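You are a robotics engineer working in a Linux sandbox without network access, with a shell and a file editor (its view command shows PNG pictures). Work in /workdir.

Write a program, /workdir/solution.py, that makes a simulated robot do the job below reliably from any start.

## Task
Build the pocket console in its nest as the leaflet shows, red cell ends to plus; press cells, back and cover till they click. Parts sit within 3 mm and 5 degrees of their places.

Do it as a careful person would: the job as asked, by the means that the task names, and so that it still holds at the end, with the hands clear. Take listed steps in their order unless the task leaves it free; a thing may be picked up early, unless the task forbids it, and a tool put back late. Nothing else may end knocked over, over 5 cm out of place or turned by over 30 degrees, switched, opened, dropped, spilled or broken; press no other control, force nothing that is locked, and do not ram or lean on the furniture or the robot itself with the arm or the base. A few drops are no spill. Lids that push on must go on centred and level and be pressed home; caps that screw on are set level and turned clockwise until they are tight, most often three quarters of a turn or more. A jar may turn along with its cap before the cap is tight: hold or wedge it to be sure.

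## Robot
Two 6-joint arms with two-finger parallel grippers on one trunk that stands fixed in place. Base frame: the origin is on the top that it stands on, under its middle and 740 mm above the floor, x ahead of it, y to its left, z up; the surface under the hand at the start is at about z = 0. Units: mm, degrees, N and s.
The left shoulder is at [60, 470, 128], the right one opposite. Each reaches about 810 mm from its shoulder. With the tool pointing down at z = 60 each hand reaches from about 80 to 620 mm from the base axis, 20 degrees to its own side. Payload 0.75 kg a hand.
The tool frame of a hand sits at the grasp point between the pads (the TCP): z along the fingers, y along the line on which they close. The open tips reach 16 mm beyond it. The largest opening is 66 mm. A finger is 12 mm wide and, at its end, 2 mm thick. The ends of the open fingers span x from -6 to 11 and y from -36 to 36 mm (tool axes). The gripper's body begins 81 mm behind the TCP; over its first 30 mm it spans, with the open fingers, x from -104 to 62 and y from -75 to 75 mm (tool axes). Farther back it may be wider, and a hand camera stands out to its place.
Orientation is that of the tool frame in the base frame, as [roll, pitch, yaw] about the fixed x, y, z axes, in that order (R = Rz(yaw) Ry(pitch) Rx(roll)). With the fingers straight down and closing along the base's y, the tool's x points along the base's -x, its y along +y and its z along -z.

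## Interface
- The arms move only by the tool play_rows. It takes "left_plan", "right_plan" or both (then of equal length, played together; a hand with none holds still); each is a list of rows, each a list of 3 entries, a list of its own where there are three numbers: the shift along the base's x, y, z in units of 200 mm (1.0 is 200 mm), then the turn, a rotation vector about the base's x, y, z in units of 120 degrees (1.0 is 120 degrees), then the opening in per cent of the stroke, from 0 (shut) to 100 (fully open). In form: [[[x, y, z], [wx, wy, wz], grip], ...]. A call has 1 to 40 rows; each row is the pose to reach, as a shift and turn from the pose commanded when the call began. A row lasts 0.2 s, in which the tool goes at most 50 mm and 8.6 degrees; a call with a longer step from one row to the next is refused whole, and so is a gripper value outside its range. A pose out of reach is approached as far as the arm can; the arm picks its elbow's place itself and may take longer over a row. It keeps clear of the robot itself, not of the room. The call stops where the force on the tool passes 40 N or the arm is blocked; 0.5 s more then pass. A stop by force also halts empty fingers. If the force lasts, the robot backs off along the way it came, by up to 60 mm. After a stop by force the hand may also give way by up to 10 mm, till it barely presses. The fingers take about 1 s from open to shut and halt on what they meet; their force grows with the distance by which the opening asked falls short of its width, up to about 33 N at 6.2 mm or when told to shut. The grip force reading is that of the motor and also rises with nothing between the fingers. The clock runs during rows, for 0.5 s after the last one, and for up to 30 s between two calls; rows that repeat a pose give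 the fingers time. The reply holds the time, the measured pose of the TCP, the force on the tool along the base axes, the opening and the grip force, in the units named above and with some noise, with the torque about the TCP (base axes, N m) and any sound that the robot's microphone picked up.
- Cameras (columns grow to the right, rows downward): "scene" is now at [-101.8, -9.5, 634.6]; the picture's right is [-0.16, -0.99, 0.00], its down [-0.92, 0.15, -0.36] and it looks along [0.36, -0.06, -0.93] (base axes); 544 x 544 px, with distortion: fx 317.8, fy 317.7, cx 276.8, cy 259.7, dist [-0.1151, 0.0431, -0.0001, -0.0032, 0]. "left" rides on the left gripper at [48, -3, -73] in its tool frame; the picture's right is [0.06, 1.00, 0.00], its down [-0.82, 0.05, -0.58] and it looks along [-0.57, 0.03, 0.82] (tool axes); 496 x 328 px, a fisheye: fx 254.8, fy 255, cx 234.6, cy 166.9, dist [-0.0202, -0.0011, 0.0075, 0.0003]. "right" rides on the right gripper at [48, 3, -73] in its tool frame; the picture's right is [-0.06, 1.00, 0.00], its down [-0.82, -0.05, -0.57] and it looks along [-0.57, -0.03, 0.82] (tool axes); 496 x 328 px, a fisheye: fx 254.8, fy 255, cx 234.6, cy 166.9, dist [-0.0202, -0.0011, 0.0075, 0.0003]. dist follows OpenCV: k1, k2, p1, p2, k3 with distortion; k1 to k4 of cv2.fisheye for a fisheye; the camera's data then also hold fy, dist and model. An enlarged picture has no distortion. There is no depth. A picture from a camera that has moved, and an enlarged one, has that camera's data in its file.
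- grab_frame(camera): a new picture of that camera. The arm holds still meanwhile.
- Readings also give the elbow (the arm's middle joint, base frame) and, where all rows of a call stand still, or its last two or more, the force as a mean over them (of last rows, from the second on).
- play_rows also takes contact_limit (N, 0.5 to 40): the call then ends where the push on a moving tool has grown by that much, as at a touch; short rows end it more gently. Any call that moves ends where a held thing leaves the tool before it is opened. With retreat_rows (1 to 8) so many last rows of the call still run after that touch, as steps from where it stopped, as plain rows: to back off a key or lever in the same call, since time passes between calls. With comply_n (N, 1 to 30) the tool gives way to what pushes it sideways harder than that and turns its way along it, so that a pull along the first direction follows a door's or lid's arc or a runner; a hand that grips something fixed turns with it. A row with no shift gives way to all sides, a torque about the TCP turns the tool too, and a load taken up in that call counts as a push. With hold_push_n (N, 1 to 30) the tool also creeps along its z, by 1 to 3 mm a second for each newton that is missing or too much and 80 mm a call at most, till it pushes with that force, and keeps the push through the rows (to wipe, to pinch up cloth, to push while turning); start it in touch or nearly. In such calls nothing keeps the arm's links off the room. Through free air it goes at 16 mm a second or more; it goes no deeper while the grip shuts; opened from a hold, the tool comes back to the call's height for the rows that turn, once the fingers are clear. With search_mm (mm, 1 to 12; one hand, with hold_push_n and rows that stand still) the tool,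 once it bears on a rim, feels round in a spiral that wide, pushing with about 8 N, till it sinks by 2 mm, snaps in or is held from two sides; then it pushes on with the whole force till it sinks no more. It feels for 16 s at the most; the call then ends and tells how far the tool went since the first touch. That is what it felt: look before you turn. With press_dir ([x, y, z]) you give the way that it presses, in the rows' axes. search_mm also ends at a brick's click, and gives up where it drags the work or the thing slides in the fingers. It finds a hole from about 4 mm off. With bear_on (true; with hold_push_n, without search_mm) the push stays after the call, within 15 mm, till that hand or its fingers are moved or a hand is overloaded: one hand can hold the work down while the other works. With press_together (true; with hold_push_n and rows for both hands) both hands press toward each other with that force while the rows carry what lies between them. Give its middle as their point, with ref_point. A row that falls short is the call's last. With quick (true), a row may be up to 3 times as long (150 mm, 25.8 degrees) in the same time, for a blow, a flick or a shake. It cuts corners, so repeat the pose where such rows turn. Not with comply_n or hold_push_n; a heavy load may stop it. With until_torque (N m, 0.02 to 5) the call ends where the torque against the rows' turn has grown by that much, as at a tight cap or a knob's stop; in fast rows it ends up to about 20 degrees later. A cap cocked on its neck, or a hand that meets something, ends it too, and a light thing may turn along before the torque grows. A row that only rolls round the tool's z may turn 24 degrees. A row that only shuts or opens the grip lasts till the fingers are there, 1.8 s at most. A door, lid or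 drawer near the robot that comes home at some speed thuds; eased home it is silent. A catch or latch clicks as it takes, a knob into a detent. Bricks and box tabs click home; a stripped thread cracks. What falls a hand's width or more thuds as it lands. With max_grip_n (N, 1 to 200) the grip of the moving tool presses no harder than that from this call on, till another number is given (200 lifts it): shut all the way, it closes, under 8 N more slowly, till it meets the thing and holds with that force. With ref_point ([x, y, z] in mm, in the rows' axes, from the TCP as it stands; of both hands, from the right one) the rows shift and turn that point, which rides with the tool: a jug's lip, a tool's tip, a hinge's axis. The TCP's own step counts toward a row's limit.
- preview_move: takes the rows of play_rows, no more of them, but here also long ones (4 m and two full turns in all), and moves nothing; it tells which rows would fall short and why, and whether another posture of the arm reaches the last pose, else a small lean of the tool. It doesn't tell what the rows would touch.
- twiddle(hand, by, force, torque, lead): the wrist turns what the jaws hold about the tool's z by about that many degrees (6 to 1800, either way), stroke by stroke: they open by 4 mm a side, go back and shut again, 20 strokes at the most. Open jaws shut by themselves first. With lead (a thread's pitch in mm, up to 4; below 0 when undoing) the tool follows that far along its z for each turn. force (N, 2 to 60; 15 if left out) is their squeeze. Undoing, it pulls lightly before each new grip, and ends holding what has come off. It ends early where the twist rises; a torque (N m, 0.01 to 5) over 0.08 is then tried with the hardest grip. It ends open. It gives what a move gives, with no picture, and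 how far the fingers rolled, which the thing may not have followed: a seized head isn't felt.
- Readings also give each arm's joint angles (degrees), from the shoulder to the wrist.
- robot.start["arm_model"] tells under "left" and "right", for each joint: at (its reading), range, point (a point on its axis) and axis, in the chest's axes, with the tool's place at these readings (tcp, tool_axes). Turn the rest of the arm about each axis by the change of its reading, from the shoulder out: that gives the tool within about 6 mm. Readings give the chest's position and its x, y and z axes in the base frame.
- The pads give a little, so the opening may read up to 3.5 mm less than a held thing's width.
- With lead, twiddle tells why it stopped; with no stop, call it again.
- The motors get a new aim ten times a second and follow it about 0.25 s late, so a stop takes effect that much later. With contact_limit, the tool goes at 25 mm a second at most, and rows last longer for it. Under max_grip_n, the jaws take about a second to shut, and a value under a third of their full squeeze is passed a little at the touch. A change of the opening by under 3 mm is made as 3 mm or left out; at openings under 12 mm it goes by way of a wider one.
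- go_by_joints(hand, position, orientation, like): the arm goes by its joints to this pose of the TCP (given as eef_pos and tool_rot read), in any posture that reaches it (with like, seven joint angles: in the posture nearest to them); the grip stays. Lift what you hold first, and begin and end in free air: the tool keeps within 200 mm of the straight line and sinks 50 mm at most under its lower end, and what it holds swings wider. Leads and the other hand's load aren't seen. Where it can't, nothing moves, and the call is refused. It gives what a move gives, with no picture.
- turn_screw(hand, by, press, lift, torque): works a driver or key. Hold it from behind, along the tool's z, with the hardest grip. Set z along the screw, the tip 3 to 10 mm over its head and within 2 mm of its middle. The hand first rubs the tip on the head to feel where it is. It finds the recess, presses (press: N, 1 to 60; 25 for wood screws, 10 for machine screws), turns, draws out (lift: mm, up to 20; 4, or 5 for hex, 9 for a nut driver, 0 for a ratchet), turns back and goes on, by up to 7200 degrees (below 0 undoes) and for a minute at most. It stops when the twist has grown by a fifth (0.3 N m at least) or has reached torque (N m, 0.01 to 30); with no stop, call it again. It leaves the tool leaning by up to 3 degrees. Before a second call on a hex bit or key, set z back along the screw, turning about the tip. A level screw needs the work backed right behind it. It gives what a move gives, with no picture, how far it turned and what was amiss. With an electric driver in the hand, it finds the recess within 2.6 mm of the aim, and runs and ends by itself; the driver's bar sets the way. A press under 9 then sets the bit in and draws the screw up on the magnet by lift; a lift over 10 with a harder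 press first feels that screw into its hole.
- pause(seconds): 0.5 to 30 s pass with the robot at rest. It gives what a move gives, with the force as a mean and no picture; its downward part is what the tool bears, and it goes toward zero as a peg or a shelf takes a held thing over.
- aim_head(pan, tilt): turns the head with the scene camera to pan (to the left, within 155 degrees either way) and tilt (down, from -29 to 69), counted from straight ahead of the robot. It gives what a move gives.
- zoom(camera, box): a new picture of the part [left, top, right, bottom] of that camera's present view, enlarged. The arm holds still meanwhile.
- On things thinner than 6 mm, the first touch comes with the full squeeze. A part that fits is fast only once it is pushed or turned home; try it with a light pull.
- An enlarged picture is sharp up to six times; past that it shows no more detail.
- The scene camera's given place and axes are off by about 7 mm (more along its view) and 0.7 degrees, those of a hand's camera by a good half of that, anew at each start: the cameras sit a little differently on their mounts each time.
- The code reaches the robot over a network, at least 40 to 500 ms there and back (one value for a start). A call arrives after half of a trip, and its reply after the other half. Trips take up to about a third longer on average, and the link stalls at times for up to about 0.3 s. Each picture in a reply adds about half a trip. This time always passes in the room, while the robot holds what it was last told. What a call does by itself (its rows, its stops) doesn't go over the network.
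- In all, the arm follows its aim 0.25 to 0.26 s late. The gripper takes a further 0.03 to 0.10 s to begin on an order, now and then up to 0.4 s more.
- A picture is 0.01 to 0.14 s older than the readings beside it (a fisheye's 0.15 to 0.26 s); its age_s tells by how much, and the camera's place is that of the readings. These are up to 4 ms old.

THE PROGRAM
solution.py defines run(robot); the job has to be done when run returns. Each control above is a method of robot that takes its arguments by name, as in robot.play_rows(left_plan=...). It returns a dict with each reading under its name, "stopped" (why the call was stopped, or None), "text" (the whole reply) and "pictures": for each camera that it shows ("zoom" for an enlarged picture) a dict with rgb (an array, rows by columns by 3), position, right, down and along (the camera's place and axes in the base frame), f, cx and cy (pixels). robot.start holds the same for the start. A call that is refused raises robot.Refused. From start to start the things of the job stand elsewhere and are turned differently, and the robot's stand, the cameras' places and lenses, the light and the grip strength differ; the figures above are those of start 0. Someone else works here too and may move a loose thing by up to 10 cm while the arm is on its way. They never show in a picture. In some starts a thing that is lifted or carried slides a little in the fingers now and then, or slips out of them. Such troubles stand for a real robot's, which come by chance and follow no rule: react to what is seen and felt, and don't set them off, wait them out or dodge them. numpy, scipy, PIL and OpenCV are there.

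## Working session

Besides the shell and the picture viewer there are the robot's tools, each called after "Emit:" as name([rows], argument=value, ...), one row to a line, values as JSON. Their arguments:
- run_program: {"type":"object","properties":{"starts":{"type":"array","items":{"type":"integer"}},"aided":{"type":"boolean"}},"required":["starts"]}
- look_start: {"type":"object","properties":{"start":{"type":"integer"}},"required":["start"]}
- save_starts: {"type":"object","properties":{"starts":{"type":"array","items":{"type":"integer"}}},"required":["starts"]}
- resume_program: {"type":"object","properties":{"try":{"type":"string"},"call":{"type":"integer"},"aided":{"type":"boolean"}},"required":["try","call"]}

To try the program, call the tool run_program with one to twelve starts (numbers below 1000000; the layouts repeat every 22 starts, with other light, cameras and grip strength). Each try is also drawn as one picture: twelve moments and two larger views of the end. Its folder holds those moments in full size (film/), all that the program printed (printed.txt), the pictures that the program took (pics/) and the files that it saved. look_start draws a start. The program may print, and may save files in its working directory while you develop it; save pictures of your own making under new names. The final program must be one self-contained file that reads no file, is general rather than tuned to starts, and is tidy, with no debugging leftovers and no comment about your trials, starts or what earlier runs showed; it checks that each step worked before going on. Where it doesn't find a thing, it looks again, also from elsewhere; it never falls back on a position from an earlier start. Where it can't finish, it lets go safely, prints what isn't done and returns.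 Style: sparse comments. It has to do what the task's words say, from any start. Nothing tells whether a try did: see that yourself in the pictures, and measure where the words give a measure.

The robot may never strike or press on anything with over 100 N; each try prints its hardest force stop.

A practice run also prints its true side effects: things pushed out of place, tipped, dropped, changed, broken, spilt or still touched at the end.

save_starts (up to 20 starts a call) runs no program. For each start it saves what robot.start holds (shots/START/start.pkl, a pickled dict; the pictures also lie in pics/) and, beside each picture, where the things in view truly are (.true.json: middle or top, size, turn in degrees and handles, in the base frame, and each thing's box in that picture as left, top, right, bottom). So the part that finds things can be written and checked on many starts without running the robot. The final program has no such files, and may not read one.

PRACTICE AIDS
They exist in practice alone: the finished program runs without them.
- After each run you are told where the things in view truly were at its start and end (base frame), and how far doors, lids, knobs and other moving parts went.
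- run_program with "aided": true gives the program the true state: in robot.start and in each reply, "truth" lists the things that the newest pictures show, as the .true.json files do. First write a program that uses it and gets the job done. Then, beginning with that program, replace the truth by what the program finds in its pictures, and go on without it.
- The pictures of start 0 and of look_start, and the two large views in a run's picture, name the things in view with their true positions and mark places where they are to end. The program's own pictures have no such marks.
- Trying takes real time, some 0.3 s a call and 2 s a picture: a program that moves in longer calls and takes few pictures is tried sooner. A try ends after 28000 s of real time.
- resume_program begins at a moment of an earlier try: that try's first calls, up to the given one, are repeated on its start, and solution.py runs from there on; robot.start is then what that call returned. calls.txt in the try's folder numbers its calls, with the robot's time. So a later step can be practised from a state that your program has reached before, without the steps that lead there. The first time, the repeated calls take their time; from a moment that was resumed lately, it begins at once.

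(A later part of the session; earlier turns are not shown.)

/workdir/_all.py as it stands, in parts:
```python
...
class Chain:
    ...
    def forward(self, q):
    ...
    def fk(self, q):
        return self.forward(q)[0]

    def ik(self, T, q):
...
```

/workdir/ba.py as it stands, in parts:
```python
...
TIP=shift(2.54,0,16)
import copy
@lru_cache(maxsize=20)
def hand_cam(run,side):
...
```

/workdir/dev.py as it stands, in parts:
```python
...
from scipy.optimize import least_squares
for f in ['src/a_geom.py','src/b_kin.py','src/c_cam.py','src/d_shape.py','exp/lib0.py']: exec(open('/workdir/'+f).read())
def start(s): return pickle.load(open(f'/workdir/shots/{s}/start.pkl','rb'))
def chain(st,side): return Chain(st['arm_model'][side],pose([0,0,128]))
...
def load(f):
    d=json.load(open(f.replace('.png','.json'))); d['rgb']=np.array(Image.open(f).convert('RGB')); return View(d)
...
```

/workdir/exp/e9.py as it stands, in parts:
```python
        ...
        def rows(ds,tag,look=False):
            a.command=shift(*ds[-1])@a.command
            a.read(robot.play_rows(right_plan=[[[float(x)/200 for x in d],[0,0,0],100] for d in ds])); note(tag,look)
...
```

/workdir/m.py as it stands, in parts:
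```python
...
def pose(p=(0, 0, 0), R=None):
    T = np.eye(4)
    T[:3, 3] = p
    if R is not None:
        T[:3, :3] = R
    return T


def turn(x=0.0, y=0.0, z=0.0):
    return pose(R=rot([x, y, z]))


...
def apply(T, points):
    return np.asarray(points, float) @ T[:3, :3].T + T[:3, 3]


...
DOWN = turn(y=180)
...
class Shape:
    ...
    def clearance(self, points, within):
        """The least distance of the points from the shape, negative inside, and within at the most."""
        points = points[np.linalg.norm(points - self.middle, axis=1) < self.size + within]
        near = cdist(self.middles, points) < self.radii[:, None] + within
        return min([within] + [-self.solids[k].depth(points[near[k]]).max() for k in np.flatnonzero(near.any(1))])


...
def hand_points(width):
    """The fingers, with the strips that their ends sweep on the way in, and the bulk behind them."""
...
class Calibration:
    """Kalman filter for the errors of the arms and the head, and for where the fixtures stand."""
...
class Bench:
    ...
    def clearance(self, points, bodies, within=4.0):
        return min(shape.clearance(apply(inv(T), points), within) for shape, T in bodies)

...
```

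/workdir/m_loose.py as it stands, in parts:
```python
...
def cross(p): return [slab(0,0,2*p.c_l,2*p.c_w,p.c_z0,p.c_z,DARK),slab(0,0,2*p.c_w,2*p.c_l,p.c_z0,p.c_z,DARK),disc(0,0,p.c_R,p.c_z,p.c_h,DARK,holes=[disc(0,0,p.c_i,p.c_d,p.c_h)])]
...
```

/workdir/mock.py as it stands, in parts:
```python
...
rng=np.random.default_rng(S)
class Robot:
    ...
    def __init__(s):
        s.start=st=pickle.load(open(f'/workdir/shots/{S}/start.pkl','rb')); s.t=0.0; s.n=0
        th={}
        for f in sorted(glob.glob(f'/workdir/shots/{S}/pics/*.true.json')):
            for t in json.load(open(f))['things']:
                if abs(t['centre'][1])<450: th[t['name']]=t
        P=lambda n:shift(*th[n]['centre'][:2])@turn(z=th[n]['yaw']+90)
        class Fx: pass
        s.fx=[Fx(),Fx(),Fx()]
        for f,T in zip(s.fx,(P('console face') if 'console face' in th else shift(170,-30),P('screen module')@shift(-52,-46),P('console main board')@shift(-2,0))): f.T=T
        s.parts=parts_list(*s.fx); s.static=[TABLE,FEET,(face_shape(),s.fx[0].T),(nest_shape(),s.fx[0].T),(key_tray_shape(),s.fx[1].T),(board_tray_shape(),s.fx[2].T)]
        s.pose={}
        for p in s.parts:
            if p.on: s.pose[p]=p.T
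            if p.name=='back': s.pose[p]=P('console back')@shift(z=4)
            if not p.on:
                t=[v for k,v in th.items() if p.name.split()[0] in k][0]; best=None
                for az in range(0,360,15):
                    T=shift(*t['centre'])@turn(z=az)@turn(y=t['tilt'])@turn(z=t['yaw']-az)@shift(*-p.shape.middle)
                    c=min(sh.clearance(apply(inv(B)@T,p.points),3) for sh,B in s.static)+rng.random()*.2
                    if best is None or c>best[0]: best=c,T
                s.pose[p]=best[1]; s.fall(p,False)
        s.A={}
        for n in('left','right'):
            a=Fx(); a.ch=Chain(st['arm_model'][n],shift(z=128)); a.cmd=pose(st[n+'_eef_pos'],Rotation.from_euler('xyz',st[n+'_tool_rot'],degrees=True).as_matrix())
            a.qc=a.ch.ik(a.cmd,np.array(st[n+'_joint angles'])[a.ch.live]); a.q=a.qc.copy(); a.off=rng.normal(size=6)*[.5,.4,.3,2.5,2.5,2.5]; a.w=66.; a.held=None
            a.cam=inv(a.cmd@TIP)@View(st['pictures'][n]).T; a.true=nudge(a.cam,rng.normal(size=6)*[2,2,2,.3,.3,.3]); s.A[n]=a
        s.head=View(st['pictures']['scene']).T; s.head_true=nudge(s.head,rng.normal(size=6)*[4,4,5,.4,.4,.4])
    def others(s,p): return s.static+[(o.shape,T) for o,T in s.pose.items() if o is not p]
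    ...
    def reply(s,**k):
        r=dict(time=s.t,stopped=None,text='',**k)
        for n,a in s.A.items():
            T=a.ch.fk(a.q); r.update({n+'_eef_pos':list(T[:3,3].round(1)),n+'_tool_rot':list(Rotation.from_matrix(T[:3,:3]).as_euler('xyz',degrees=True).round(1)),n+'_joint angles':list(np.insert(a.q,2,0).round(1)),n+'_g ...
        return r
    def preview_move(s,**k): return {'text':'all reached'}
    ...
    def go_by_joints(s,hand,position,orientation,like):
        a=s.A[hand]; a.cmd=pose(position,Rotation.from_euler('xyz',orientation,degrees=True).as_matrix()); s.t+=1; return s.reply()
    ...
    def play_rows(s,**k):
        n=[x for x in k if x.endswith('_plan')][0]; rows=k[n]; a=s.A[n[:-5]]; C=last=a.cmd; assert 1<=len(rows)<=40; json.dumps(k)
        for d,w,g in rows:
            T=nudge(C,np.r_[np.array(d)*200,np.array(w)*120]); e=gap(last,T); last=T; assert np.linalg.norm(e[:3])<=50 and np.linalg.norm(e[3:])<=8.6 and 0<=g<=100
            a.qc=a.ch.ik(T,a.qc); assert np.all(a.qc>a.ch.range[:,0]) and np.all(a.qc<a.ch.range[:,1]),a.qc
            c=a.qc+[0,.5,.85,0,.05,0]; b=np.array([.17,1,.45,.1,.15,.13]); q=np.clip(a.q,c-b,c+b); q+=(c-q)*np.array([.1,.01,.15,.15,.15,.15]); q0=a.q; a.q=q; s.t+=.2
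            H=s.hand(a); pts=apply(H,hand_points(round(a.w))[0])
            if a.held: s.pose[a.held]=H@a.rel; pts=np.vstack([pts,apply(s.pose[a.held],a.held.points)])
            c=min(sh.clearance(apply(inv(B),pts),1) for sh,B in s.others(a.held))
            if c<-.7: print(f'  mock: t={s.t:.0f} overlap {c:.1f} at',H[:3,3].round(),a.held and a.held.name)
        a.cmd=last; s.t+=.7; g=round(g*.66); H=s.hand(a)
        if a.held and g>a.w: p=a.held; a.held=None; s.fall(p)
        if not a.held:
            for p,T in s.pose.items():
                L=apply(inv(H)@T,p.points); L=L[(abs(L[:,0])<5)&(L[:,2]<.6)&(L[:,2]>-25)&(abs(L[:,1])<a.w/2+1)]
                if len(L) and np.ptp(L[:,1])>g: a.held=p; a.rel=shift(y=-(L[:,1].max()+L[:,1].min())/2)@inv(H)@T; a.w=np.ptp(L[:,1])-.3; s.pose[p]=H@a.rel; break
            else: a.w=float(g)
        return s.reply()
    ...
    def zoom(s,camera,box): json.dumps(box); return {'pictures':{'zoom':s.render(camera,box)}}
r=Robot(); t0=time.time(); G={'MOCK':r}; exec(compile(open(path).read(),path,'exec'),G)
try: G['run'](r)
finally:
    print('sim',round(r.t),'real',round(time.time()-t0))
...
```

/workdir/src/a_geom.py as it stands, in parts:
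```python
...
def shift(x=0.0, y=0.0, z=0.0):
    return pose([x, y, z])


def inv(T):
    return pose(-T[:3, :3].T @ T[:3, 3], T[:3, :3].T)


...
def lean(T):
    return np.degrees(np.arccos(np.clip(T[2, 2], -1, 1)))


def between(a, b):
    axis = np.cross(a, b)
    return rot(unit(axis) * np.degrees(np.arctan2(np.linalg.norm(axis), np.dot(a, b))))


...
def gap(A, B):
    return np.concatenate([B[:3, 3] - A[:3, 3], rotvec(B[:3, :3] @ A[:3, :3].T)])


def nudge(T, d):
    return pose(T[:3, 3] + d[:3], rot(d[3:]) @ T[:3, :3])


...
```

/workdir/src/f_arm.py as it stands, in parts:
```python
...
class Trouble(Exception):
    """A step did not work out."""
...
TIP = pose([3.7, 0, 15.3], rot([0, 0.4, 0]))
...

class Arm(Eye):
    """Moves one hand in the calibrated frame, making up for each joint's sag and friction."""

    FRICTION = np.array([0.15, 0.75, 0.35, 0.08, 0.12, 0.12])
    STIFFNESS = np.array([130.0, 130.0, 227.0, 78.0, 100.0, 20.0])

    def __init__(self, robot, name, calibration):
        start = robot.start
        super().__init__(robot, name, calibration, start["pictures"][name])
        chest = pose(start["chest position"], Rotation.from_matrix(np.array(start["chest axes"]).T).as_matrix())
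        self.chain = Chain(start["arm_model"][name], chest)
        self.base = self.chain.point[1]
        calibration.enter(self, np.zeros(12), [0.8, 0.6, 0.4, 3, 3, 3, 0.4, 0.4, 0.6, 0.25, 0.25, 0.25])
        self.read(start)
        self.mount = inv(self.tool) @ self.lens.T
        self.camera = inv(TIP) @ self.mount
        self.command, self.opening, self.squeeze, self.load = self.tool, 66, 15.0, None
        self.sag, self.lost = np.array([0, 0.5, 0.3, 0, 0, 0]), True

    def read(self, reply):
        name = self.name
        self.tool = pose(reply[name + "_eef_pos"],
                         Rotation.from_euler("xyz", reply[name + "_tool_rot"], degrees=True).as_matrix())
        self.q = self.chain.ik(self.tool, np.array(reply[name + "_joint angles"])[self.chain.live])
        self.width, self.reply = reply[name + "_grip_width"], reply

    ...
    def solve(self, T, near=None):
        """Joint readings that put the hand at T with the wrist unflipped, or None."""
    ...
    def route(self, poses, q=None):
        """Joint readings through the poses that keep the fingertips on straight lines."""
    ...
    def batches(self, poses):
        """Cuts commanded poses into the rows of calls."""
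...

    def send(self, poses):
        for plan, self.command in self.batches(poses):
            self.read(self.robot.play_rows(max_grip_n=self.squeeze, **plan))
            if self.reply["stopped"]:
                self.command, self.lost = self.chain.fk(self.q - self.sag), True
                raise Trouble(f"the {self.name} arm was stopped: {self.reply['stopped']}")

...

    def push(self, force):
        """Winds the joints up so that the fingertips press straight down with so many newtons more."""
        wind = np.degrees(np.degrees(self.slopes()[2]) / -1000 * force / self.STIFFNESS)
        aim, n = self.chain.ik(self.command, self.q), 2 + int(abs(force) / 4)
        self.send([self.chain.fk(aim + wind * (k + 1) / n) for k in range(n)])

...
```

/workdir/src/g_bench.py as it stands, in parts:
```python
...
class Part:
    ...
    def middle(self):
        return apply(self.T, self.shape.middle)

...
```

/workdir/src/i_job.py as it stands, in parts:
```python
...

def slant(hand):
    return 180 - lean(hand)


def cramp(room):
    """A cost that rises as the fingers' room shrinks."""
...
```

```bash
cd /workdir; python - <<'EOF'
import re
s=open('src/f_arm.py').read()
play='''class Play:
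    """A cloud of guesses at each joint's dead band, narrowed by how the joints answer small commands."""

    BAND = np.array([0.28, 1.0, 0.5, 0.14, 0.25, 0.15])
    CREEP = np.array([0.085, 0.03, 0.1, 0.2, 0.12, 0.2])
    random = np.random.default_rng(0)

    def __init__(self, middle, turning):
        self.turning = turning
        self.middle = middle + self.scatter([0.035, 0.1, 0.07, 0.04, 0.07, 0.07], 0.13)
        self.band = self.BAND * (1 + self.scatter([0.2, 0.08, 0.15, 0.2, 0.25, 0.2], 0))

    def scatter(self, each, turned):
        noise = self.random.normal(size=(200, 9))
        return noise[:, :6] * each + turned * noise[:, 6:] @ self.turning.T

    def motion(self, lag):
        beyond = lag[..., None, :] - self.middle
        return beyond - (1 - self.CREEP) * np.clip(beyond, -self.band, self.band)

    def learn(self, lag, moved):
        guessed = self.motion(lag) + self.scatter(0.035, 0.035)
        state = np.c_[self.middle, self.band]
        a, b = state - state.mean(0), guessed - guessed.mean(0)
        state += (moved - guessed) @ np.linalg.solve(b.T @ b, b.T @ a)
        self.middle, self.band = state[:, :6] + self.scatter(0.04, 0.045), np.maximum(state[:, 6:], 0.04)

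    def best(self, lag, coupling, slopes, goal):
        """The change of the first three joints' commands that comes nearest to a goal for slopes @ motion."""
        wanted = np.linalg.solve(slopes[:3] @ coupling, goal[:3])
        mean, spread = (self.middle.mean(0) - lag)[:3] + wanted, np.diag((self.BAND[:3] + np.abs(wanted) / 2) ** 2)
        for _ in range(6):
            tries = self.random.multivariate_normal(mean, spread, 100)
            misses = self.motion(lag + tries @ coupling.T) @ slopes.T - goal
            best = tries[np.argsort(np.sum(misses ** 2, 2).mean(1) + 0.05 * np.sum(tries ** 2, 1))[:12]]
            mean, spread = best[:4].mean(0), 1.5 * np.cov(best.T)
        return best[0]


class Arm(Eye):'''
s=s.replace('class Arm(Eye):',play)
s=s.replace("""        self.sag, self.lost = np.array([0, 0.5, 0.3, 0, 0, 0]), True
""","""        self.play, self.lost = None, True
""")
a=s.index('    def send(self, poses):'); b=s.index('    def push(self, force):')
new='''    def lead(self, q):
        """By how much the joints' commands exceed their readings when friction bears none of the arm's weight."""
        reach = np.linalg.norm((self.chain.fk(q)[:3, 3] - self.base)[:2])
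        return np.array([0, -0.5 - 0.0015 * reach, -0.3, 0, 0.02, 0])

    def resting(self, q):
        return self.chain.fk(q + self.lead(q))

    def send(self, poses):
        for plan, self.command in self.batches(poses):
            self.read(self.robot.play_rows(max_grip_n=self.squeeze, **plan))
            if self.reply["stopped"]:
                self.command, self.lost, self.play = self.tool, True, None
                raise Trouble(f"the {self.name} arm was stopped: {self.reply['stopped']}")

    def can_go(self, path):
        """Asks the robot whether its own body is in the way."""
        plan = next(self.batches([self.resting(q) for q in path]))[0]
        return "fall short" not in self.robot.preview_move(**plan)["text"]

    def regain(self):
        """Commands the present pose outright, in free air, so that the command is known again."""
        T = self.resting(self.q)
        like = np.zeros(7)
        like[self.chain.live] = self.q
        self.read(self.robot.go_by_joints(hand=self.name, position=T[:3, 3].tolist(), like=like.tolist(),
                                          orientation=Rotation.from_matrix(T[:3, :3]).as_euler("xyz", True).tolist()))
        self.command, self.lost, self.play = T, False, None

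    def follow(self, path):
        """Goes along joint readings, leaning into each joint's friction on the way and easing off at the end."""
        aims, way, last = [], np.zeros(6), self.q
        for q in path:
            way = np.where(np.abs(q - last) > 0.012, np.sign(q - last), way)
            aims.append(self.chain.fk(q + self.lead(q) + way * self.FRICTION))
            last = q
        self.play = None
        self.send(aims + aims[-1:] + [self.resting(last)])
        if np.abs(self.q - last).max() > 4:
            self.command, self.lost = self.resting(self.q), True
            raise Trouble(f"the {self.name} arm fell short")

    def move(self, *poses):
        self.follow(self.route(poses))

    def slopes(self):
        """The fingertips' motion for each joint."""
        tool, J = self.chain.forward(self.q)
        J[:3] += np.radians(np.cross(J[3:].T, tool[:3, :3] @ TIP[:3, 3]).T)
        return J

    def align(self, T, within):
        """Turns the hand about the upright; the robot follows turns only to some tenths of a degree."""
        for _ in range(6):
            miss = gap(self.T, T)[5]
            if abs(miss) < within:
                return
            self.play = None
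            self.send([nudge(self.command @ TIP, np.r_[np.zeros(5), miss]) @ inv(TIP)] * 2)

    def step(self, move, T, wary=False):
        """Shifts the fingertips a little, keeping the hand turned like T; tells whether they sank as they should."""
        before, height, slopes = self.q, self.T[2, 3], self.slopes()
        aim = self.chain.ik(self.command, before)
        rates = np.linalg.inv(self.chain.forward(aim)[1])
        self.play = self.play or Play(self.lead(before), rates[:, 3:])
        shifting = np.linalg.inv(rates[:3, :3])
        weights = np.r_[1, 1, 0.4, np.full(3, 0.15 + (self.load.shape.size / 200 if self.load else 0))]
        goal = np.r_[move, np.clip(gap(self.T, T)[3:], -1, 1)]
        change = self.play.best(aim - before, rates[:, :3] @ shifting, weights[:, None] * slopes, weights * goal)
        self.send([shift(*shifting @ change) @ self.command] * 2)
        lag = self.chain.ik(self.command, before) - before
        sank = height - self.T[2, 3] > max(0.15, -0.4 * slopes[2] @ self.play.motion(lag).mean(0))
        if sank or not wary:
            self.play.learn(lag, self.q - before)
        return sank

    def creep(self, T, within=(0.4, 0.7), pace=3.0, tries=20):
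        """Feels its way to T along the hand's axis, keeping to that line; gives what is left."""
        axis = T[:3, 2] if slant(T) > 25 else np.array([0, 0, 1.0])
        for _ in range(tries):
            left = gap(self.T, T)[:3]
            along, across = left @ axis, left - (left @ axis) * axis
            if np.linalg.norm(across) < within[0] and abs(along) < within[1]:
                break
            on = np.clip(0.8 * along, -pace, pace) * np.clip(2 - np.linalg.norm(across) / (within[0] + 0.6), 0, 1)
            self.step(np.clip(across, -4, 4) + on * axis, T)
        return gap(self.T, T)[:3]

    def sink(self, T, pace=1.2):
        """Goes straight down to T, or until something bears the hand; gives the height that is left."""
        balked, left = 0, gap(self.T, T)[:3]
        while left[2] < -0.25 and balked < 3:
            move = np.r_[np.clip(left[:2], -0.8, 0.8), max(left[2], -pace) - 0.8 * balked]
            balked, left = (balked + 1) * (not self.step(move, T, wary=True)), gap(self.T, T)[:3]
        return -left[2]

    def feel(self, T, radius):
        """Slides lightly over a rim in a widening spiral round T; gives T moved to where the hand sank, or None."""
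        rim = self.T[2, 3]
        for k in range(1, 19):
            offset = radius * (0.25 + k / 24) * np.array([np.cos(k * 0.9), np.sin(k * 0.9)])
            self.step(np.r_[1.3 * (gap(self.T, T)[:2] + offset), -1.2], T, wary=True)
            if self.T[2, 3] < rim - 0.9:
                return shift(*-gap(self.T, T)[:2]) @ T
        return None

'''
s=s[:a]+new+s[b:]
open('src/f_arm.py','w').write(s)
h=open('src/h_parts.py').read()
h=h.replace('''def slant(hand):
    return 180 - lean(hand)


''','')
open('src/h_parts.py','w').write(h)
g=open('src/a_geom.py').read()
g=g.replace('''def between(a, b):''','''def slant(hand):
    return 180 - lean(hand)


def between(a, b):''')
open('src/a_geom.py','w').write(g)
EOF
grep -n "def slant" src/*.py; head -5 src/i_job.py; head -5 src/h_parts.py; head -5 src/e_pose.py; grep -n "^class\|^def " src/g_bench.py src/h_parts.py src/i_job.py src/e_pose.py
```

```text
src/a_geom.py:62:def slant(hand):
src/i_job.py:5:def slant(hand):


# ---------------------------------------------------------------- handling

def slant(hand):


# ---------------------------------------------------------------- finding and measuring parts

class Finder(Bench):


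# ---------------------------------------------------------------- how a loose part lies

def attitudes(part):
src/g_bench.py:5:class Fixture:
src/g_bench.py:20:class Part:
src/g_bench.py:52:class Grip:
src/g_bench.py:67:def parts_list(face, keys, boards):
src/g_bench.py:95:def vantage(point, distance, yaw, slant):
src/g_bench.py:102:class Bench:
src/h_parts.py:5:class Finder(Bench):
src/i_job.py:5:def slant(hand):
src/i_job.py:9:def cramp(room):
src/i_job.py:14:class Builder(Finder):
src/e_pose.py:5:def attitudes(part):
src/e_pose.py:17:def meet(eyes, points, prior):
src/e_pose.py:23:def recognise(views, part, point, around):
```

```bash
cd /workdir; python - <<'EOF'
h=open('src/i_job.py').read()
h=h.replace('''def slant(hand):
    return 180 - lean(hand)


''','')
open('src/i_job.py','w').write(h)
m=open('mock.py').read()
a=m.index("        for d,w,g in rows:"); b=m.index("        a.cmd=last; s.t+=.7")
new='''        turned=any(np.any(w) and np.abs(w).max()>1e-7 for _,w,_ in rows); size=min(1,.3+np.linalg.norm(rows[-1][0])*200/3)
        a.jit=rng.uniform(-.35,.35,3) if turned else np.clip(a.jit+rng.normal(size=3)*.07*size,-.4,.4); a.mid+=rng.normal(size=6)*.03-.1*a.mid
        for i,(d,w,g) in enumerate(rows):
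            T=nudge(C,np.r_[np.array(d)*200,np.array(w)*120]); e=gap(last,T); last=T; assert np.linalg.norm(e[:3])<=50 and np.linalg.norm(e[3:])<=8.6 and 0<=g<=100
            a.qc=a.ch.ik(nudge(T,np.r_[0,0,0,a.jit]),a.qc); assert np.all(a.qc>a.ch.range[:,0]) and np.all(a.qc<a.ch.range[:,1]),a.qc
            r=np.linalg.norm((T[:3,3]-a.ch.point[1])[:2]); x=a.qc-a.q-np.array([0,-.5-.0015*r,-.3,0,.02,0])-a.mid-a.bias; ins=np.clip(x,-a.band,a.band)
            q0=a.q; dq=x-ins+(i==len(rows)-1)*(ins*np.array([.085,.03,.1,.2,.12,.2])+rng.normal(size=6)*.02); s.t+=.2
            def clear(q):
                H=a.ch.fk(q+a.off)@TIP; pts=apply(H,hand_points(round(a.w))[0])
                if a.held: pts=np.vstack([pts,apply(H@a.rel,a.held.points)])
                return (min(sh.clearance(apply(inv(B),pts),1) for sh,B in s.others(a.held)) if s.solid else 1),H
            c0,H0=clear(q0); c,H=clear(q0+dq); a.q=q0+dq; drop=H0[2,3]-H[2,3]
            if c<-.08 and 0<drop<4 and c<c0-.01:
                up=np.linalg.solve(a.ch.forward(q0)[1],[0,0,1,0,0,0])
                for z in np.linspace(0,drop,8)[1:]:
                    a.q=q0+dq+up*z; c,H=clear(a.q)
                    if c>=min(-.08,c0): break
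            if a.held: s.pose[a.held]=H@a.rel
            if c<-.9: print(f'  mock: t={s.t:.0f} overlap {c:.1f} at',H[:3,3].round(),a.held and a.held.name)
'''
m=m[:a]+new+m[b:]
m=m.replace("a.w=66.; a.held=None","a.w=66.; a.held=None; a.jit=np.zeros(3); a.mid=np.zeros(6); a.bias=rng.normal(size=6)*[.03,.1,.07,.03,.05,.05]; a.band=np.array([.28,1,.5,.14,.25,.15])*(1+rng.normal(size=6)*.12); s.solid=True")
m=m.replace("r=Robot(); t0=time.time()","r=Robot()\nif len(sys.argv)>3: MOCK=r; exec(open('/workdir/'+sys.argv[3]).read()); sys.exit()\nt0=time.time()")
open('mock.py','w').write(m)
EOF
cat > tc1.py <<'EOF'
np.set_printoptions(precision=2,suppress=True,linewidth=200)
r.solid=False
cal=Calibration(); res=[]
for name,P in (('right',(170,-30,26)),('right',(140,-265,14)),('right',(100,-330,14)),('left',(170,-30,34)),('left',(150,200,14))):
    arm=Arm(r,name,cal); arm.regain(); R=[]
    for k in range(12):
        T=shift(*P)@shift(*rng.uniform(-20,20,2))@turn(z=rng.uniform(-70,70))@DOWN
        arm.move(shift(30,30,60)@T,shift(z=25)@T); e0=gap(arm.T,shift(z=25)@T)
        arm.move(shift(z=9)@T); e1=gap(arm.T,shift(z=9)@T); n0=r.t; tr=[]
        rd=arm.read
        def read(x): rd(x); tr.append(gap(T,arm.T))
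        arm.read=read
        l=arm.creep(shift(z=4)@T,(.25,.5)); n1=len(tr); h=arm.sink(T); arm.read=rd; tr=np.array(tr)
        lat=np.linalg.norm(tr[:,:2],axis=1)
        R.append([np.linalg.norm(e1[:2]),abs(e1[2]),n1,np.linalg.norm(l[:2]),tr[:n1,2].min() if n1 else 4,len(tr)-n1,lat[n1],lat[n1:].max(),h,np.linalg.norm(tr[-1,3:5])])
        if k==0 and len(sys.argv)>4: print(tr)
    R=np.array(R); print(name,P,'\n mean',R.mean(0),'\n max ',R.max(0),'\n min ',R.min(0))
print('e1 lat, e1 z, n creep, lat, lowest, n sink, first lat, max lat, h, tilt')
EOF
OMP_NUM_THREADS=1 timeout 900 python mock.py 0 m.py tc1.py
```

```text
right (170, -30, 26) 
 mean [ 0.9   1.74  9.58  0.18  3.47  6.5   0.26  0.7  -0.42  0.57] 
 max  [ 1.47  2.87 20.    0.53  4.5  10.    0.44  1.52  0.19  1.06] 
 min  [ 0.41  0.77  3.    0.03  1.51  5.    0.06  0.27 -1.56  0.28]
right (140, -265, 14) 
 mean [ 0.84  1.02  7.17  0.18  3.54  5.75  0.37  0.79 -0.1   0.64] 
 max  [ 1.71  1.79 20.    0.25  4.49  8.    0.71  1.92  0.23  0.98] 
 min  [ 0.13  0.27  3.    0.11  1.21  4.    0.1   0.34 -0.69  0.14]
right (100, -330, 14) 
 mean [ 0.51  0.78  8.92  0.22  3.44  7.08  0.38  0.64 -0.41  0.75] 
 max  [ 1.42  1.39 20.    0.54  4.46 12.    0.58  1.16  0.18  1.3 ] 
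 min  [ 0.07  0.27  3.    0.04  1.36  5.    0.22  0.42 -1.41  0.1 ]
left (170, -30, 34) 
 mean [ 0.96  3.38  7.92  0.21  3.82  6.42  0.28  0.73 -0.39  0.74] 
 max  [ 1.7   4.19 20.    0.43  4.48 10.    0.76  1.54  0.21  1.17] 
 min  [ 0.3   2.7   3.    0.06  2.39  4.    0.03  0.31 -2.23  0.2 ]
left (150, 200, 14) 
 mean [ 0.87  2.25  9.42  0.16  4.19  7.75  0.29  0.64 -0.34  0.83] 
 max  [ 1.59  2.59 20.    0.42  4.94 13.    0.65  1.31  0.51  1.3 ] 
 min  [ 0.2   1.99  5.    0.07  2.38  4.    0.14  0.39 -2.05  0.22]
e1 lat, e1 z, n creep, lat, lowest, n sink, first lat, max lat, h, tilt
```

```bash
cd /workdir; cat > tc2.py <<'EOF'
np.set_printoptions(precision=2,suppress=True,linewidth=200)
r.solid=False
cal=Calibration(); res=[]
arm=Arm(r,'right',cal); arm.regain(); P=(170,-30,26)
for k in range(4):
    T=shift(*P)@shift(*rng.uniform(-20,20,2))@turn(z=rng.uniform(-70,70))@DOWN
    arm.move(shift(30,30,60)@T,shift(z=25)@T); arm.move(shift(z=9)@T)
    rd=arm.read; a=r.A['right']
    def read(x):
        q0=arm.q; rd(x); mid=arm.lead(q0)+a.mid+a.bias
        print(gap(T,arm.T),'lag/band',((a.qc-q0-mid)/a.band)[[0,1,2,4]],'est',((arm.chain.ik(arm.command,q0)-q0-arm.play.middle.mean(0))/arm.play.band.mean(0))[[0,1,2,4]])
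    arm.read=read; print('start',gap(T,arm.T))
    l=arm.creep(shift(z=4)@T,(.25,.5)); print('sink'); h=arm.sink(T); arm.read=rd
EOF
OMP_NUM_THREADS=1 timeout 900 python mock.py 0 m.py tc2.py
```

```text
start [ 0.27 -0.32  9.77  0.13 -0.06 -0.07]
[-0.   -1.05  5.96  0.39 -0.17 -0.06] lag/band [ 0.98  0.51  2.29 -5.08] est [ 0.7   0.32  2.06 -5.07]
[-0.28 -0.46  4.34  0.74 -0.25  0.04] lag/band [ 0.98  0.8   1.4  -3.48] est [ 0.66  0.65  1.36 -3.2 ]
[-0.18  0.2   3.94  0.96 -0.27  0.04] lag/band [-0.2   0.97  0.88 -1.8 ] est [-0.41  0.82  0.87 -1.7 ]
[-0.07 -0.02  3.64  0.87 -0.3   0.04] lag/band [-0.51  0.93  0.56  0.03] est [-0.48  0.73  0.38  0.04]
sink
[ 0.02 -0.16  2.74  0.74 -0.25  0.14] lag/band [-0.32  1.17  0.08  0.16] est [-0.22  0.98 -0.14 -0.34]
[-0.07 -0.59  1.84  0.65 -0.28  0.14] lag/band [-0.07  1.07  0.17 -0.51] est [ 0.2   1.06 -0.2  -0.55]
[ 0.13 -0.29  1.34  0.65 -0.28  0.14] lag/band [-0.33  1.1   0.19 -1.2 ] est [ 0.16  1.1   0.17 -1.61]
[ 0.14 -0.41  0.34  0.56 -0.32  0.14] lag/band [-0.11  1.12  0.01 -1.  ] est [ 0.38  1.11 -0.14 -1.11]
[ 0.36  0.12  0.04  0.68 -0.38  0.14] lag/band [ 0.11  0.98  0.33 -1.62] est [ 0.46  0.95  0.09 -1.05]
start [ 1.2  -0.84 10.17  0.   -0.   -0.06]
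[ 0.28 -0.94  9.68  0.01  0.1  -0.06] lag/band [ 0.77  0.38  0.27 -1.33] est [ 1.48  0.4  -0.47 -0.64]
[-0.01 -1.88  5.58  0.21  0.07 -0.06] lag/band [ 0.55  0.29  2.46 -4.95] est [ 0.94  0.24  1.8  -5.02]
[-0.22  0.06  5.09  0.72  0.09 -0.15] lag/band [ 0.38  0.78  0.83 -2.97] est [ 0.85  0.64  0.81 -2.86]
[-0.35  0.15  4.89  0.74  0.19  0.05] lag/band [-1.04  0.64  0.78 -1.06] est [-0.48  0.56  0.63 -0.71]
[-0.35 -0.18  4.39  0.64  0.21  0.04] lag/band [-1.06  0.62  0.62 -0.58] est [-0.55  0.52  0.49 -0.4 ]
[ 0.05 -0.15  4.39  0.74  0.19  0.05] lag/band [-1.12  0.77  0.14 -0.93] est [-0.52  0.78 -0.26 -0.31]
sink
[ 0.25 -0.36  3.89  0.64  0.21 -0.16] lag/band [-0.37  0.88 -0.01 -0.84] est [ 0.04  0.8  -0.25 -0.37]
[ 0.55 -0.03  3.79  0.74  0.19 -0.25] lag/band [ 0.01  0.92 -0.12 -1.46] est [ 0.5   0.89 -0.4  -0.6 ]
[ 0.56  0.28  1.99  0.74  0.19 -0.45] lag/band [ 0.47  1.19 -0.38 -1.6 ] est [ 0.88  1.16 -0.67 -0.77]
[ 0.55  0.16  1.99  0.64  0.21 -0.46] lag/band [0.53 0.34 0.36 0.5 ] est [0.85 0.33 0.55 0.12]
[ 0.45 -0.27  1.59  0.54  0.22 -0.46] lag/band [ 0.71  0.35  0.44 -0.03] est [ 0.89  0.32  0.7  -0.43]
[ 0.25 -0.37  1.19  0.54  0.22 -0.46] lag/band [ 0.85  0.54  0.04 -0.77] est [ 0.92  0.55  0.21 -0.61]
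[ 0.05  0.03  0.89  0.54  0.22 -0.46] lag/band [ 0.93  1.05 -0.79 -1.02] est [ 0.76  1.03 -0.59 -0.86]
[-0.15  0.04  0.79  0.54  0.22 -0.56] lag/band [ 0.63  0.58 -0.14 -0.24] est [ 0.26  0.54  0.19 -0.42]
[ 0.25 -0.06  0.79  0.54  0.22 -0.56] lag/band [-0.07  0.5   0.19 -0.53] est [-0.32  0.47  0.47 -0.64]
[-0.33  0.2  -1.31  0.43  0.14 -0.56] lag/band [ 1.43  1.26 -0.95 -1.34] est [ 0.74  1.23 -0.85 -1.21]
start [ 0.14 -0.53 10.88 -0.08  0.05 -0.41]
[-0.47 -1.39  7.47  0.05  0.08 -0.41] lag/band [ 0.64  0.23  2.22 -4.42] est [ 0.8   0.17  2.09 -5.35]
[-0.02  0.13  6.94  0.53 -0.1  -0.4 ] lag/band [-0.14  0.57  1.12 -3.29] est [-0.03  0.6   0.96 -2.46]
[-0.22 -0.57  4.54  0.53 -0.1  -0.4 ] lag/band [-0.03  0.83  1.66 -3.07] est [ 0.21  0.81  1.87 -2.91]
[-0.2  -0.55  3.94  0.61 -0.16 -0.3 ] lag/band [-0.43  0.97  0.8  -1.77] est [-0.1   0.95  0.97 -1.63]
[-0.2  -0.01  3.23  0.75 -0.13 -0.3 ] lag/band [-0.4   1.08  0.66 -1.5 ] est [-0.04  0.99  0.91 -1.51]
[-0.19 -0.15  2.94  0.61 -0.15 -0.2 ] lag/band [-0.47  0.99 -0.18  1.25] est [-0.27  0.88  0.    0.34]
[-0.11 -0.47  2.44  0.53 -0.1  -0.3 ] lag/band [-0.57  0.98 -0.15  1.13] est [-0.25  0.86 -0.08  0.18]
[-0.13 -0.69  2.15  0.44 -0.05 -0.4 ] lag/band [-0.22  1.01 -0.17  1.01] est [ 0.12  0.88 -0.28  0.18]
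[-0.55 -1.27  2.67  0.14  0.03 -0.41] lag/band [-0.32  0.98 -1.23  2.71] est [ 0.12  0.93 -1.71  2.07]
[-0.35 -0.47  2.37  0.14  0.03 -0.41] lag/band [-0.9   1.15 -1.31  0.84] est [-0.23  1.08 -1.63  1.29]
[ 0.35 -0.07  3.47  0.14  0.03 -0.41] lag/band [-1.37  0.85 -1.41  1.99] est [-0.31  0.89 -1.62  2.37]
[ 0.52  0.35  3.57  0.19  0.11 -0.5 ] lag/band [-0.33  0.75 -0.68  0.76] est [ 0.48  0.76 -0.53  0.62]
[ 0.32  0.25  3.77  0.19  0.11 -0.5 ] lag/band [0.14 0.24 0.38 0.38] est [0.64 0.3  0.46 0.85]
[ 0.13  0.14  3.67  0.19  0.11 -0.3 ] lag/band [0.02 0.37 0.27 0.41] est [0.47 0.36 0.47 0.52]
sink
[ 0.03 -0.06  3.47  0.19  0.11 -0.3 ] lag/band [-0.4   0.45  0.33 -0.3 ] est [ 0.23  0.45  0.52 -0.05]
[ 0.03  0.14  3.07  0.19  0.11 -0.3 ] lag/band [-0.79  1.02 -0.65 -0.63] est [ 0.15  1.03 -0.53 -0.31]
[ 0.11  0.05  3.17  0.25  0.2  -0.3 ] lag/band [-1.    0.52  0.29 -0.31] est [ 0.04  0.5   0.37 -0.19]
[ 0.2  -0.01  1.58  0.02  0.22 -0.3 ] lag/band [-0.41  1.22 -0.82 -0.89] est [ 0.32  1.22 -0.75 -0.68]
[ 0.85  0.12  1.57  0.14  0.03 -0.31] lag/band [-0.16  0.42  0.34 -1.36] est [ 0.32  0.44  0.21 -0.32]
[ 1.15  0.99  1.66  0.36  0.01 -0.4 ] lag/band [ 0.44  0.3   0.89 -1.71] est [ 0.81  0.34  0.71 -0.25]
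[ 1.1   0.56 -1.56  0.61 -0.16 -0.4 ] lag/band [ 0.18  0.69  2.04 -4.56] est [ 0.61  0.71  1.96 -3.18]
start [ 0.28 -1.15 11.06 -0.22 -0.01 -0.02]
[-0.32 -1.32  9.37 -0.14  0.04 -0.22] lag/band [ 1.03  0.1   1.64 -2.92] est [ 0.89  0.05  1.49 -3.88]
[ 0.02  0.46  8.6   0.55 -0.14 -0.12] lag/band [-0.13  0.51  1.4  -4.37] est [-0.1   0.56  1.38 -3.1 ]
[ 0.24 -0.2   5.11  0.68 -0.18 -0.22] lag/band [-0.41  0.85  2.01 -4.43] est [-0.4   0.86  2.13 -3.45]
[ 0.15 -0.4   4.61  0.68 -0.18 -0.32] lag/band [ 0.7   0.85  0.57 -0.95] est [ 0.66  0.95  0.84 -1.11]
[ 0.07  0.01  4.11  0.73 -0.27 -0.32] lag/band [ 0.71  0.9   0.54 -1.43] est [ 0.57  0.97  0.82 -1.28]
sink
[-0.13  0.21  3.91  0.73 -0.27 -0.32] lag/band [ 0.38  0.97 -0.05 -0.43] est [ 0.29  1.06  0.2  -0.51]
[-0.26  0.3   3.31  0.68 -0.18 -0.22] lag/band [-0.3   1.09 -0.16 -0.71] est [-0.19  1.21 -0.12 -0.52]
[-0.15  0.38  2.    0.6  -0.23 -0.22] lag/band [-0.18  1.15 -0.24 -1.34] est [-0.3   1.33 -0.38 -0.75]
[-0.26  0.07  1.8   0.55 -0.14 -0.32] lag/band [-0.41  0.5   0.64 -0.34] est [-0.17  0.47  0.67 -0.35]
[ 0.06  0.08  1.8   0.6  -0.23 -0.32] lag/band [-0.48  0.53  0.56 -0.93] est [-0.3   0.55  0.55 -0.61]
[ 0.24 -0.39 -0.21  0.32 -0.16 -0.32] lag/band [-0.07  1.25 -0.68 -0.65] est [ 0.02  1.23 -0.61 -0.9 ]
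```

```bash
cd /workdir; python - <<'EOF'
s=open('src/f_arm.py').read()
a=s.index('    def step(self, move, T'); b=s.index('    def push(self, force):')
new='''    def step(self, move, T):
        """Shifts the fingertips a little, keeping the hand turned like T; gives the height they should have lost."""
        before, slopes = self.q, self.slopes()
        aim = self.chain.ik(self.command, before)
        rates = np.linalg.inv(self.chain.forward(aim)[1])
        self.play = self.play or Play(self.lead(before), rates[:, 3:])
        shifting = np.linalg.inv(rates[:3, :3])
        weights = np.r_[1, 1, 0.65, np.full(3, 0.1 + (self.load.shape.size / 200 if self.load else 0))]
        goal = np.r_[move, np.clip(gap(self.T, T)[3:], -1, 1)]
        change = self.play.best(aim - before, rates[:, :3] @ shifting, weights[:, None] * slopes, weights * goal)
        self.send([shift(*shifting @ change) @ self.command] * 2)
        lag = self.chain.ik(self.command, before) - before
        expected = -slopes[2] @ self.play.motion(lag).mean(0)
        self.play.learn(lag, self.q - before)
        return expected

    def creep(self, T, within=(0.4, 0.7), pace=3.0, tries=20):
        """Feels its way to T along the hand's axis, keeping to that line; gives what is left."""
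        axis = T[:3, 2] if slant(T) > 25 else np.array([0, 0, 1.0])
        for _ in range(tries):
            left = gap(self.T, T)[:3]
            along, across = left @ axis, left - (left @ axis) * axis
            if np.linalg.norm(across) < within[0] and abs(along) < within[1]:
                break
            on = np.clip(0.75 * along, -pace, pace) * np.clip(2 - np.linalg.norm(across) / (within[0] + 0.6), 0, 1)
            self.step(np.clip(across, -4, 4) + on * axis, T)
        return gap(self.T, T)[:3]

    def sink(self, T, pace=1.3):
        """Goes straight down to T, or until something bears the hand; gives the height that is left."""
        owed, free, left = 0.0, copy.copy(self.play), gap(self.T, T)[:3]
        while left[2] < -0.3 and owed < 3.2:
            expected = self.step(np.r_[np.clip(left[:2], -0.8, 0.8), max(left[2] - 0.4, -pace)], T)
            sunk, left = gap(self.T, T)[2] - left[2], gap(self.T, T)[:3]
            owed += max(expected, 0.5) - sunk
            if sunk > max(0.3, 0.6 * expected):
                owed, free = 0.0, copy.copy(self.play)
        self.play = free
        return -left[2]

    def feel(self, T, radius):
        """Slides lightly over a rim in a widening spiral round T; gives T moved to where the hand sank, or None."""
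        rim, free = self.T[2, 3], self.play
        for k in range(1, 19):
            offset = radius * (0.25 + k / 24) * np.array([np.cos(k * 0.9), np.sin(k * 0.9)])
            self.play = copy.copy(free)
            self.step(np.r_[1.3 * (gap(self.T, T)[:2] + offset), -1.2], T)
            self.play = free
            if self.T[2, 3] < rim - 0.9:
                return shift(*-gap(self.T, T)[:2]) @ T
        return None

'''
s=s[:a]+new+s[b:]
open('src/f_arm.py','w').write(s)
g=open('src/a_geom.py').read()
g='import copy\n'+g
open('src/a_geom.py','w').write(g)
EOF
sed -i 's/(.25,.5))/(.3,.7))/' tc1.py; OMP_NUM_THREADS=1 timeout 900 python mock.py 0 m.py tc1.py
```

```text
right (170, -30, 26) 
 mean [ 0.71  1.37  8.08  0.21  3.4   3.83  0.38  0.62 -0.21  0.75] 
 max  [ 1.28  2.07 15.    0.3   4.68  6.    1.08  1.08  0.24  1.06] 
 min  [ 0.21  0.67  3.    0.07  1.73  2.    0.09  0.28 -1.08  0.32]
right (140, -265, 14) 
 mean [ 0.75  1.26  5.25  0.18  4.12  5.17  0.41  0.59 -0.09  0.64] 
 max  [ 1.54  1.78 10.    0.28  4.63 10.    1.17  1.17  0.26  1.08] 
 min  [ 0.17  0.57  3.    0.06  3.25  3.    0.04  0.29 -0.49  0.32]
right (100, -330, 14) 
 mean [ 0.49  0.65  4.92  0.17  3.92  4.67  0.33  0.47 -0.02  0.42] 
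 max  [ 0.96  1.28 12.    0.3   4.56  7.    0.99  0.99  0.27  0.7 ] 
 min  [ 0.08  0.1   3.    0.06  2.99  3.    0.05  0.23 -0.61  0.14]
left (170, -30, 34) 
 mean [ 1.08  3.61  6.08  0.21  3.98  3.67  0.38  0.48 -0.03  1.04] 
 max  [ 1.83  4.85 13.    0.3   4.68  5.    0.72  0.72  0.29  1.33] 
 min  [ 0.31  2.18  3.    0.11  3.36  3.    0.1   0.24 -0.6   0.5 ]
left (150, 200, 14) 
 mean [ 0.74  1.91  5.08  0.22  4.17  4.25  0.4   0.72 -0.05  0.81] 
 max  [1.49 2.39 8.   0.3  4.63 7.   1.02 1.07 0.29 1.56] 
 min  [ 0.2   1.17  3.    0.11  3.74  3.    0.04  0.45 -0.84  0.32]
e1 lat, e1 z, n creep, lat, lowest, n sink, first lat, max lat, h, tilt
```

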